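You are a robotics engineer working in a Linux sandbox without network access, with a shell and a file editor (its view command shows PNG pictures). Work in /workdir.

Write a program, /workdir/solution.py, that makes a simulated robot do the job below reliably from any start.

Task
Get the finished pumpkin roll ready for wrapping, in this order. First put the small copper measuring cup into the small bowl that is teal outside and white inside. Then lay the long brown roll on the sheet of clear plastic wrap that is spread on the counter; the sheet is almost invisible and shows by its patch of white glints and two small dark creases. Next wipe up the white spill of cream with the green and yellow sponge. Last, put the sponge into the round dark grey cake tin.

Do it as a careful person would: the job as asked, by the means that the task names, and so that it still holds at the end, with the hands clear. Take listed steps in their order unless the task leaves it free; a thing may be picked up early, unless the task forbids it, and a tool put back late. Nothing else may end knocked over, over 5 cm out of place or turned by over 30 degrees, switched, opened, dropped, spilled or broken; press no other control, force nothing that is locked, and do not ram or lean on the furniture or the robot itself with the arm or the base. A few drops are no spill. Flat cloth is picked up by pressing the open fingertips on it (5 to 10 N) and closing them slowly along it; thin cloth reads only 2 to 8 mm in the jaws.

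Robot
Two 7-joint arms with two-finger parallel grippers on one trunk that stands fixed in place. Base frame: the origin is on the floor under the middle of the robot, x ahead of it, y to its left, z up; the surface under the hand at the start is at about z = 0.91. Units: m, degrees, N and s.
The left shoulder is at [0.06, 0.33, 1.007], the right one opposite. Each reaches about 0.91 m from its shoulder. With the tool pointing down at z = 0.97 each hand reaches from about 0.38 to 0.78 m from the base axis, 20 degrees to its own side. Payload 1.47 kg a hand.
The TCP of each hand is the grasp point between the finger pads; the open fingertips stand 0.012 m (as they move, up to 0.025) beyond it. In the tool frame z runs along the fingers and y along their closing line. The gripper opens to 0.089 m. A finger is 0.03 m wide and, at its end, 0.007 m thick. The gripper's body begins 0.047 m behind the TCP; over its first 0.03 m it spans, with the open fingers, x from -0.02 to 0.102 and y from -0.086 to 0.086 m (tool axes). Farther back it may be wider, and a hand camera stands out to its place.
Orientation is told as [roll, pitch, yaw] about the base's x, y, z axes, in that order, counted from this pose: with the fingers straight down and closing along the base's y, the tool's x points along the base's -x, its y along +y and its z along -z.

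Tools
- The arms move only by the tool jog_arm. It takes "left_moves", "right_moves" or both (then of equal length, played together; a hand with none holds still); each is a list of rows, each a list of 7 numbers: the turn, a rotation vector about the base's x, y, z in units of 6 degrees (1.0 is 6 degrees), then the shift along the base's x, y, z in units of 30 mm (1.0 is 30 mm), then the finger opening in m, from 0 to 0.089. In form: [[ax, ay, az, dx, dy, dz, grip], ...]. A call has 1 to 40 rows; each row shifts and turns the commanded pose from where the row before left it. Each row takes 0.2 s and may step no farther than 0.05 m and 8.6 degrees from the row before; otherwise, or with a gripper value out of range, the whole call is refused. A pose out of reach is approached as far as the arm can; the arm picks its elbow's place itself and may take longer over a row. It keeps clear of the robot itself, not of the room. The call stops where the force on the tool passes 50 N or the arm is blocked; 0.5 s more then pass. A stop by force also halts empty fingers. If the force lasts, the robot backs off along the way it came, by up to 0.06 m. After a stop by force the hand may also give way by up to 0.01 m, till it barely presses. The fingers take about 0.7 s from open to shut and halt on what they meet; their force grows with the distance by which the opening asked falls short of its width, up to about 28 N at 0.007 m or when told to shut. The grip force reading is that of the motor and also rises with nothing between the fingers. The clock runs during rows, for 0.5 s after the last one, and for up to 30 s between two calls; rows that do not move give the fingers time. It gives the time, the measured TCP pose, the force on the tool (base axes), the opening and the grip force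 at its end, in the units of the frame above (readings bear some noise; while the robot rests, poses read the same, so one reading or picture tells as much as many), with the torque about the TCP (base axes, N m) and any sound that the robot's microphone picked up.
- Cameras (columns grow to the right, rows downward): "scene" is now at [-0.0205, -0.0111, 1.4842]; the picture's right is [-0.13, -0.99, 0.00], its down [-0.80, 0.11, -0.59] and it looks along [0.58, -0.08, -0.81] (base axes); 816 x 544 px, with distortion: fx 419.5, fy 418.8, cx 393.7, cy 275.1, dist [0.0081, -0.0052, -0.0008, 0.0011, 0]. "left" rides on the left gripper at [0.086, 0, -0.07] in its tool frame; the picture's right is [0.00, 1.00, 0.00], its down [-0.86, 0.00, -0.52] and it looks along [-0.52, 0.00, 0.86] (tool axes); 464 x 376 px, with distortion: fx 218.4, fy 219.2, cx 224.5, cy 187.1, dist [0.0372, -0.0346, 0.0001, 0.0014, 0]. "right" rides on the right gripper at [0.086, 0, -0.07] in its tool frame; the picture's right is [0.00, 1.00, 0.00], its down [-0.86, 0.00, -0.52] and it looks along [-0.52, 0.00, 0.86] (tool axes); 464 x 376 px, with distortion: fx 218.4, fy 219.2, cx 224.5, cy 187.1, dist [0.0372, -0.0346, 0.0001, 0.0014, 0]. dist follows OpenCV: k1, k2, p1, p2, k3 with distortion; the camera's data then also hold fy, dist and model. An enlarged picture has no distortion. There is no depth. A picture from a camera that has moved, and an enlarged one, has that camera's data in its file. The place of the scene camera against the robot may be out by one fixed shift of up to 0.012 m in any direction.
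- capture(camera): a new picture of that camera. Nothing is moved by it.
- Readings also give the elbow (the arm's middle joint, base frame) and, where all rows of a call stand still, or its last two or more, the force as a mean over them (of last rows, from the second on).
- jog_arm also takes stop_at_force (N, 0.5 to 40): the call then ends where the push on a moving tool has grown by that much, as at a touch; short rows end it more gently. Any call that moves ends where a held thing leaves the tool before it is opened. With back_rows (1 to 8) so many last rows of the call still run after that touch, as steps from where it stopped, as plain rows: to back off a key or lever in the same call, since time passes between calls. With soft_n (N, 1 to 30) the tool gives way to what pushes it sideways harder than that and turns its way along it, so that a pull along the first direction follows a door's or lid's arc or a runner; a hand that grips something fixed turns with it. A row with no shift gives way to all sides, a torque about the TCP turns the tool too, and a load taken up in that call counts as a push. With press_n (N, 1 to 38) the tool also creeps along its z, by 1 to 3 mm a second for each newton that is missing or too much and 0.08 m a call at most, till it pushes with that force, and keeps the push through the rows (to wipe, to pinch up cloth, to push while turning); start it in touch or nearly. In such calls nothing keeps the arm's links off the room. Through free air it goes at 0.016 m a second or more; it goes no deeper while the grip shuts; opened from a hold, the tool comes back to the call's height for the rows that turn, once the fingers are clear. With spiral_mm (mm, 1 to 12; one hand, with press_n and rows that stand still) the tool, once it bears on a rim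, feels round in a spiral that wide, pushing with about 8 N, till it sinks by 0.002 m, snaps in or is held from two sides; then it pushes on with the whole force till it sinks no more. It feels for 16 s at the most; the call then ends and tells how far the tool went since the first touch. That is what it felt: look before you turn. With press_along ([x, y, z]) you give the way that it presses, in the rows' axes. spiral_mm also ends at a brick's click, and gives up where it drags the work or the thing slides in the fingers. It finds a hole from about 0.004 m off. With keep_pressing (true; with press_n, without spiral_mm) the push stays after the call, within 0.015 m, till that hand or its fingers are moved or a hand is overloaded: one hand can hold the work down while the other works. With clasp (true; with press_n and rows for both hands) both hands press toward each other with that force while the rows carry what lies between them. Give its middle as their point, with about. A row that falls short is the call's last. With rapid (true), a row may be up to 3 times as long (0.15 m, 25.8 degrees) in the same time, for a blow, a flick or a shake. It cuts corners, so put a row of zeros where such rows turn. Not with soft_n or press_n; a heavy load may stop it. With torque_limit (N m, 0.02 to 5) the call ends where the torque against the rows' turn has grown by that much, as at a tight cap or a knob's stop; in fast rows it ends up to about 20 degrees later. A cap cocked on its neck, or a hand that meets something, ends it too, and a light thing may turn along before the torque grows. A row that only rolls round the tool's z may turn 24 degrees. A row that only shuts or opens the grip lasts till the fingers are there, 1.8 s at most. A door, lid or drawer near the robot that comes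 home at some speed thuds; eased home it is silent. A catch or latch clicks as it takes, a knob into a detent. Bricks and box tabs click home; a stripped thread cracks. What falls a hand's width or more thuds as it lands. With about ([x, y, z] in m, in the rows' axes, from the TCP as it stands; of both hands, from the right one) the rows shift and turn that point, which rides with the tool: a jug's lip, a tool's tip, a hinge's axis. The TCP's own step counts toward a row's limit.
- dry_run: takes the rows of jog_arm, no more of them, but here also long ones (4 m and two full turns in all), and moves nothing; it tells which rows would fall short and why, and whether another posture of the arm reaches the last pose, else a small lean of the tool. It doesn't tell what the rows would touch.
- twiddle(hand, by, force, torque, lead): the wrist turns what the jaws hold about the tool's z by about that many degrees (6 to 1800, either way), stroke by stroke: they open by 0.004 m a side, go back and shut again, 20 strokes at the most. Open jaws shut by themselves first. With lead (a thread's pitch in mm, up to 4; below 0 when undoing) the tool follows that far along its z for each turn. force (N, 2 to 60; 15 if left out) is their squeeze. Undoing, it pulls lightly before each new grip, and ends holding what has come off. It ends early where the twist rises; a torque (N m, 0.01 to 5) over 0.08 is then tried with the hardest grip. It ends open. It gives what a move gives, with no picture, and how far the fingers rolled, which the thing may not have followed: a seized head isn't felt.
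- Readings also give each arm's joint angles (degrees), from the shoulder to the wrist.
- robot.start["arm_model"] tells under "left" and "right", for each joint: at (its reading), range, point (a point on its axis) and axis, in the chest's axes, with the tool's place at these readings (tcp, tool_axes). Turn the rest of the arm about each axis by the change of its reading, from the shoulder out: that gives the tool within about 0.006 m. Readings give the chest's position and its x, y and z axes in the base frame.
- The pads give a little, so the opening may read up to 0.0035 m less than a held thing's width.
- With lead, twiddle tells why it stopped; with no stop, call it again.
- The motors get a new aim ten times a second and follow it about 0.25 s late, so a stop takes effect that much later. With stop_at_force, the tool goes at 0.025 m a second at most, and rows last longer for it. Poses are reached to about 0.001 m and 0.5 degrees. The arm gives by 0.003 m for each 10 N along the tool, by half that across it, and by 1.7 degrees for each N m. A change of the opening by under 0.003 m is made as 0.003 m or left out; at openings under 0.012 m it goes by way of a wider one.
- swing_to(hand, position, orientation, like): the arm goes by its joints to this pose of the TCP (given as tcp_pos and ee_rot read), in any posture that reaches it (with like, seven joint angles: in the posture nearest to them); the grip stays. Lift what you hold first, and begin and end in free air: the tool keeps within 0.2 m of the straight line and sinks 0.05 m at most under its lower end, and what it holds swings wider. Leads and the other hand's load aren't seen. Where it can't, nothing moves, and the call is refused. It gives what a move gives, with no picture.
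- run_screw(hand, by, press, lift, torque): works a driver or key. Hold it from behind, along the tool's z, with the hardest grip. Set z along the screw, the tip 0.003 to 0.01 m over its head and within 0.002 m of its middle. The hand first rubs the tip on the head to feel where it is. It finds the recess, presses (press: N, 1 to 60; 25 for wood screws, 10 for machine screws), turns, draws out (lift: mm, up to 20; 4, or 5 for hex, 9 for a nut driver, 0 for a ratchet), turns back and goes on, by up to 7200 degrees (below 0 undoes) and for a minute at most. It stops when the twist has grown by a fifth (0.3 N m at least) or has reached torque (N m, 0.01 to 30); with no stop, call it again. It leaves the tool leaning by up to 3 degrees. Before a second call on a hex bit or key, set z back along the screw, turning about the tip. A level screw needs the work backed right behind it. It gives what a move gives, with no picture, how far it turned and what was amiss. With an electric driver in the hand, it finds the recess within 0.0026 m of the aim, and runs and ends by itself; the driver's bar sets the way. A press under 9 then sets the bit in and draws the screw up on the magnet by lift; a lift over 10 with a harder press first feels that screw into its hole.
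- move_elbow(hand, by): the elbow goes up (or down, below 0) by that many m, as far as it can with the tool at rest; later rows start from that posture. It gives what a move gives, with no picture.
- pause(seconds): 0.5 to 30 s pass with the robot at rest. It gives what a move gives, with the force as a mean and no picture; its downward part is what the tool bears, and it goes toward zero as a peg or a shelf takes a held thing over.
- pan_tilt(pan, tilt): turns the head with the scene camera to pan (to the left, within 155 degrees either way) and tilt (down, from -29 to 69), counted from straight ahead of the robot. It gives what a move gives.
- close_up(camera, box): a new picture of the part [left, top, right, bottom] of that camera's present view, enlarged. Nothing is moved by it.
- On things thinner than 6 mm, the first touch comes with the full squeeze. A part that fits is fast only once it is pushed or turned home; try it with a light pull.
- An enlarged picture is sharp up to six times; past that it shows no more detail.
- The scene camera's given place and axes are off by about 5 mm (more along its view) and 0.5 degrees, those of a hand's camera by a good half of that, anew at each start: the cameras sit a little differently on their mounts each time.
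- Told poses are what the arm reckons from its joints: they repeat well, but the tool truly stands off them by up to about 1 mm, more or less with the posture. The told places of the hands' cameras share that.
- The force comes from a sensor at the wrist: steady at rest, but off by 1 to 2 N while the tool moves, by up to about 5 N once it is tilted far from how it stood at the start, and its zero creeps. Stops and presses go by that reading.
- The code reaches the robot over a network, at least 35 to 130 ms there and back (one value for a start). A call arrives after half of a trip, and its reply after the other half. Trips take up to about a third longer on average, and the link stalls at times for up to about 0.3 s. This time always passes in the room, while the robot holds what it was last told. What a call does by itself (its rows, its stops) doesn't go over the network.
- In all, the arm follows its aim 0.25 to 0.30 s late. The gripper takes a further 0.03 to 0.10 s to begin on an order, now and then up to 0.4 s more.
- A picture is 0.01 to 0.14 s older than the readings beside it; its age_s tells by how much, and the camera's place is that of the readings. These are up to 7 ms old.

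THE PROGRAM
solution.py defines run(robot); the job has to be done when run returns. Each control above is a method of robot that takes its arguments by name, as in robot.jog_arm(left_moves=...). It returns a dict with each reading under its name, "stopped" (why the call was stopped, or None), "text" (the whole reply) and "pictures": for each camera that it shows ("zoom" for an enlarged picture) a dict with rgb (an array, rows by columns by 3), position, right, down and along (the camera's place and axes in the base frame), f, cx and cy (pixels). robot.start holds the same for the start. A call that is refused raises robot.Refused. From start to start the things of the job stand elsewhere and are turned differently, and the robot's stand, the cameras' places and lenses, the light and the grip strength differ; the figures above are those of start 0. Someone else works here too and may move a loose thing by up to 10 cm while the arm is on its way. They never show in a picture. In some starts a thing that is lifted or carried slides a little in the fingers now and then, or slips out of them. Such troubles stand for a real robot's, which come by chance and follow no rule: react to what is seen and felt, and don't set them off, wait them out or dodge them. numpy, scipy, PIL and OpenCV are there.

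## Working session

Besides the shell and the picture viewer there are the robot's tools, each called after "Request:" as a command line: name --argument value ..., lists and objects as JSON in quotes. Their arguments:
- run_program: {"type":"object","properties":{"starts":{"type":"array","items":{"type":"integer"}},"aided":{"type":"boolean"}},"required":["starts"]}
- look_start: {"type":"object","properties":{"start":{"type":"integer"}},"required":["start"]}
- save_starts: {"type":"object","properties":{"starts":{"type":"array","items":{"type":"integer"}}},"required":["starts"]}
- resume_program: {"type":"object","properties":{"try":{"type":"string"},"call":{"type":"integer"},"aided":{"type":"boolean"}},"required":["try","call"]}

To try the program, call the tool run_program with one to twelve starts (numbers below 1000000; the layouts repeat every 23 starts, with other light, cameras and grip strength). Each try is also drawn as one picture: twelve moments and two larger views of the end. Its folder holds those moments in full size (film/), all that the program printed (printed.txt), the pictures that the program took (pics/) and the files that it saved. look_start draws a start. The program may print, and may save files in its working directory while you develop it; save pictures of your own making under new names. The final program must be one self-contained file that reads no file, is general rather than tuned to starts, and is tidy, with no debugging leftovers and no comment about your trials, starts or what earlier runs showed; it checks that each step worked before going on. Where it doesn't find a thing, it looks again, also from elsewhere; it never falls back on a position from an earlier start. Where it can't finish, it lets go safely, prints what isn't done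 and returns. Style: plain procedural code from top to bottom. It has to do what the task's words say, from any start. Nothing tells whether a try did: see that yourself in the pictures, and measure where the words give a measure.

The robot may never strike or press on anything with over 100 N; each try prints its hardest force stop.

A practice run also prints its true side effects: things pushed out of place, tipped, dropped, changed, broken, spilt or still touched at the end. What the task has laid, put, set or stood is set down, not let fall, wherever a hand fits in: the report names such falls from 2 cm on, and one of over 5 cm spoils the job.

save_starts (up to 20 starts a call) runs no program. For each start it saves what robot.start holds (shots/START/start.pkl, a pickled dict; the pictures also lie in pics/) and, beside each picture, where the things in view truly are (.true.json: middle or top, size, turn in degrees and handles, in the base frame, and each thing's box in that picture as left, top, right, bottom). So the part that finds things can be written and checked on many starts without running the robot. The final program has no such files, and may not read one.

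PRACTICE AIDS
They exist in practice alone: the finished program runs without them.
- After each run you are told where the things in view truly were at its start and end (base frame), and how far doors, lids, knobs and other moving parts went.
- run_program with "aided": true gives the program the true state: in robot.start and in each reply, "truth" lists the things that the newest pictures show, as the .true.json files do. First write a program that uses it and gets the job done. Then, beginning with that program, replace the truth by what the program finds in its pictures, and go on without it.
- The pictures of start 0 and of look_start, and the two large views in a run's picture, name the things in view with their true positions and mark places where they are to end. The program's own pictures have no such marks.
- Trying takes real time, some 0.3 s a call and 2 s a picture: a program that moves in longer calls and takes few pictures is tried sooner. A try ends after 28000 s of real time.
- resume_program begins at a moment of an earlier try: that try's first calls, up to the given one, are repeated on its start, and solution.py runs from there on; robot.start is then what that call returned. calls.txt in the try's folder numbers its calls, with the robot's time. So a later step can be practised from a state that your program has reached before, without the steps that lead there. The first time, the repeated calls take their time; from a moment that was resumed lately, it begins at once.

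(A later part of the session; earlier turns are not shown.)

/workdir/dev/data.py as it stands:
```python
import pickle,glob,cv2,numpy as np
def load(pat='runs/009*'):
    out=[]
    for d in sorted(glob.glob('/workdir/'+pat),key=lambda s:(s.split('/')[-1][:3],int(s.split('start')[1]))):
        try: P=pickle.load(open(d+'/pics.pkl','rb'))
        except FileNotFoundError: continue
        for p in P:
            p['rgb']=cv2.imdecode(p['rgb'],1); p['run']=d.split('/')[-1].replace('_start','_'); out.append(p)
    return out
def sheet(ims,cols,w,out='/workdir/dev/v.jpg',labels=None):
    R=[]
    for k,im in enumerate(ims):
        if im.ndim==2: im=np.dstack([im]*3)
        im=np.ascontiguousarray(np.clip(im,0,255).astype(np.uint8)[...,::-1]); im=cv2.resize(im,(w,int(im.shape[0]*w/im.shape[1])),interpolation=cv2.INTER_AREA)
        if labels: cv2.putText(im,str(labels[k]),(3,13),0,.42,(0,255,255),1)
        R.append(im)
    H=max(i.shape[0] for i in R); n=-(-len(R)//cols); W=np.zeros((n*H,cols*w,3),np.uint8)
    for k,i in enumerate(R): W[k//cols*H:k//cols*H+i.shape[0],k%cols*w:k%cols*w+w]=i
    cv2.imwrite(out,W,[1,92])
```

```bash
cd /workdir/dev && python - <<'E'
from data import *
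ims=[];L=[]
for d in sorted(glob.glob('/workdir/runs/02[67]*')):
    f=sorted(glob.glob(d+'/pics/*_zoom.png'))[-1]; ims.append(cv2.imread(f)[...,::-1]); L.append(d.split('start')[1])
sheet(ims,8,190,labels=L)
E
cd ../runs; for d in 02[67]*; do echo -n "${d#*start}:$(grep -c capture $d/calls.txt) "; done; echo; sed -n 18,46p 027_start193657/calls.txt | tr '\n' ';'; cmp 027_start193657/solution.py ../solution.py && cmp 026_start138/solution.py ../solution.py && echo same file
```

```text
138:24 139:25 140:24 141:26 142:24 143:24 144:27 145:24 146:24 147:25 148:26 777777:25 101172:24 193657:35 259436:24 398400:24 408032:24 563421:24 583416:24 66715:24 724861:24 730042:24 821942:24 961917:25 
18 22.3 s capture;19 24.4 s jog_arm;20 26.4 s jog_arm;21 26.4 s capture;22 28.5 s jog_arm;23 30.5 s jog_arm;24 30.5 s capture;25 32.4 s jog_arm;26 34.2 s jog_arm;27 34.3 s capture;28 35.5 s jog_arm;29 35.6 s capture;30 36.5 s jog_arm;31 36.5 s capture;32 38.7 s jog_arm;33 38.8 s capture;34 39.0 s dry_run;35 39.0 s dry_run;36 41.4 s jog_arm;37 41.5 s dry_run;38 41.5 s capture;39 41.7 s dry_run;40 42.5 s jog_arm;41 43.6 s jog_arm;42 47.6 s jog_arm;43 50.2 s jog_arm;44 52.4 s jog_arm;45 61.2 s jog_arm;46 61.3 s dry_run;same file
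```

View /workdir/dev/v.jpg

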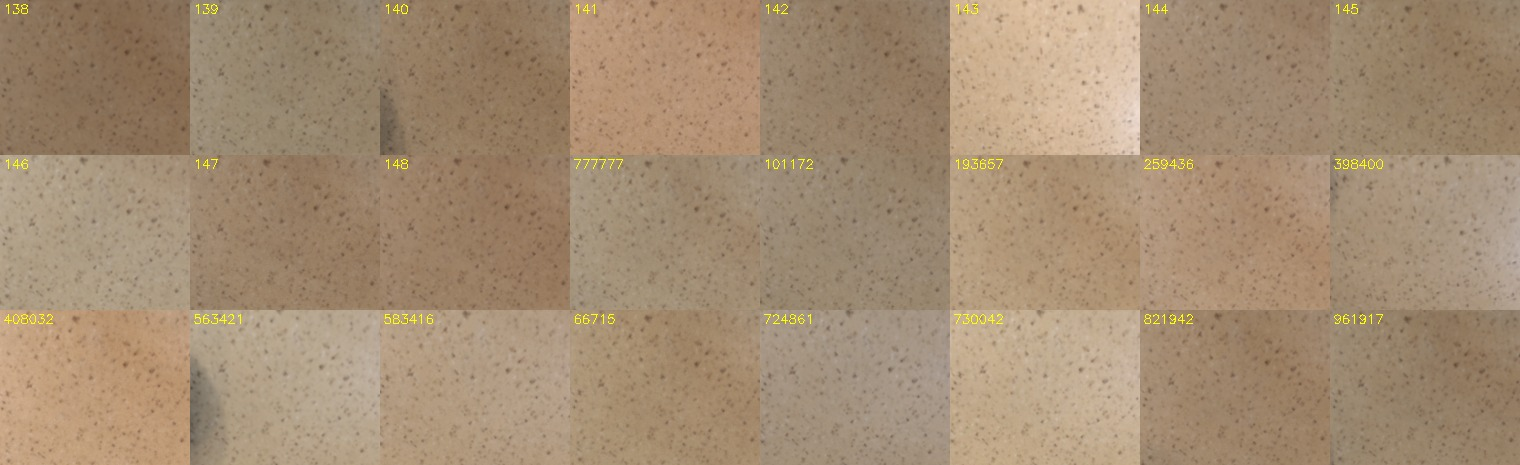

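View /workdir/runs/027_start193657/film.png

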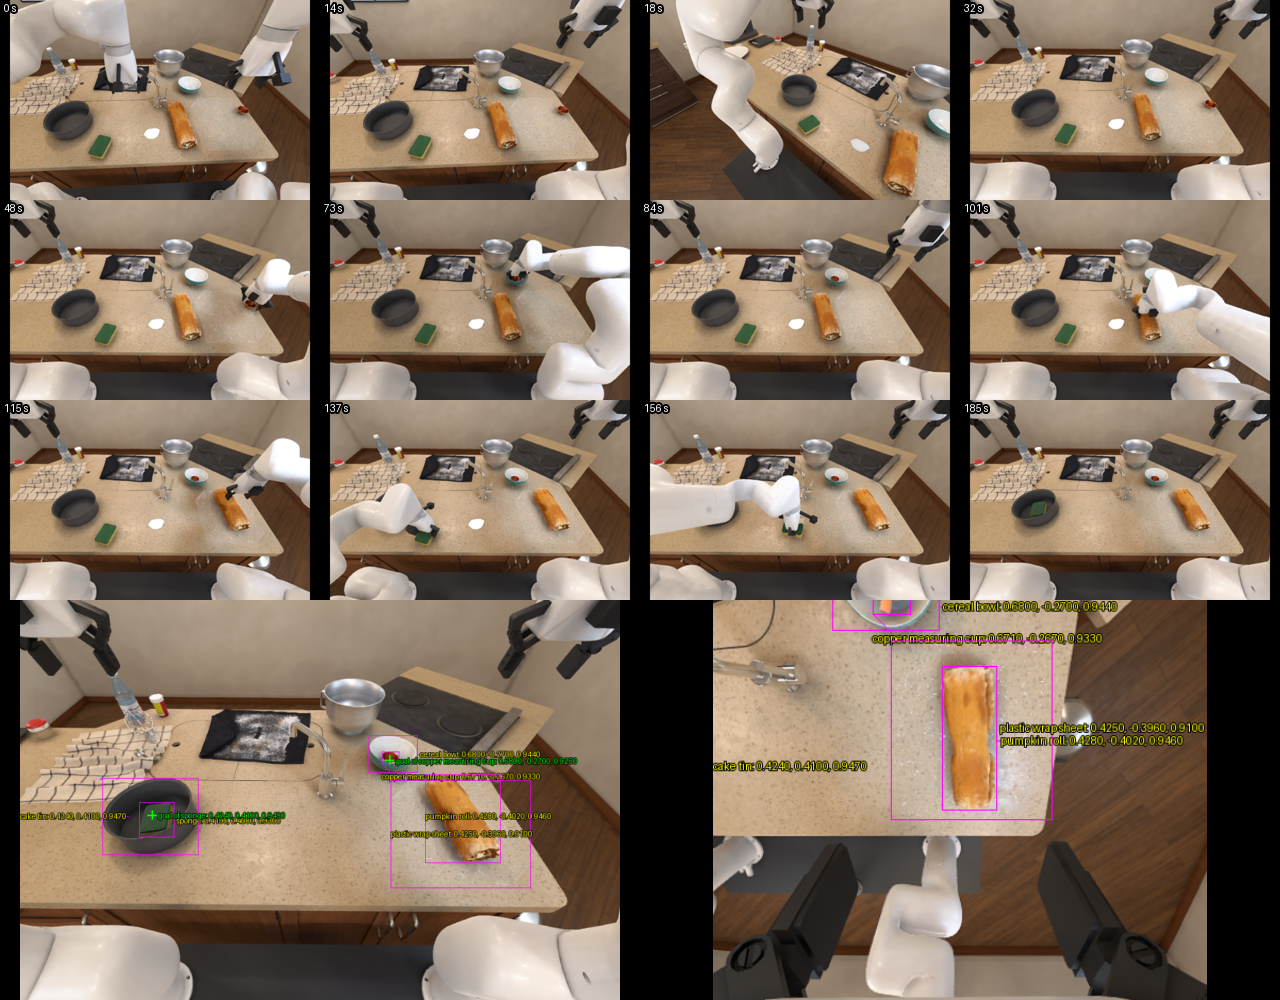

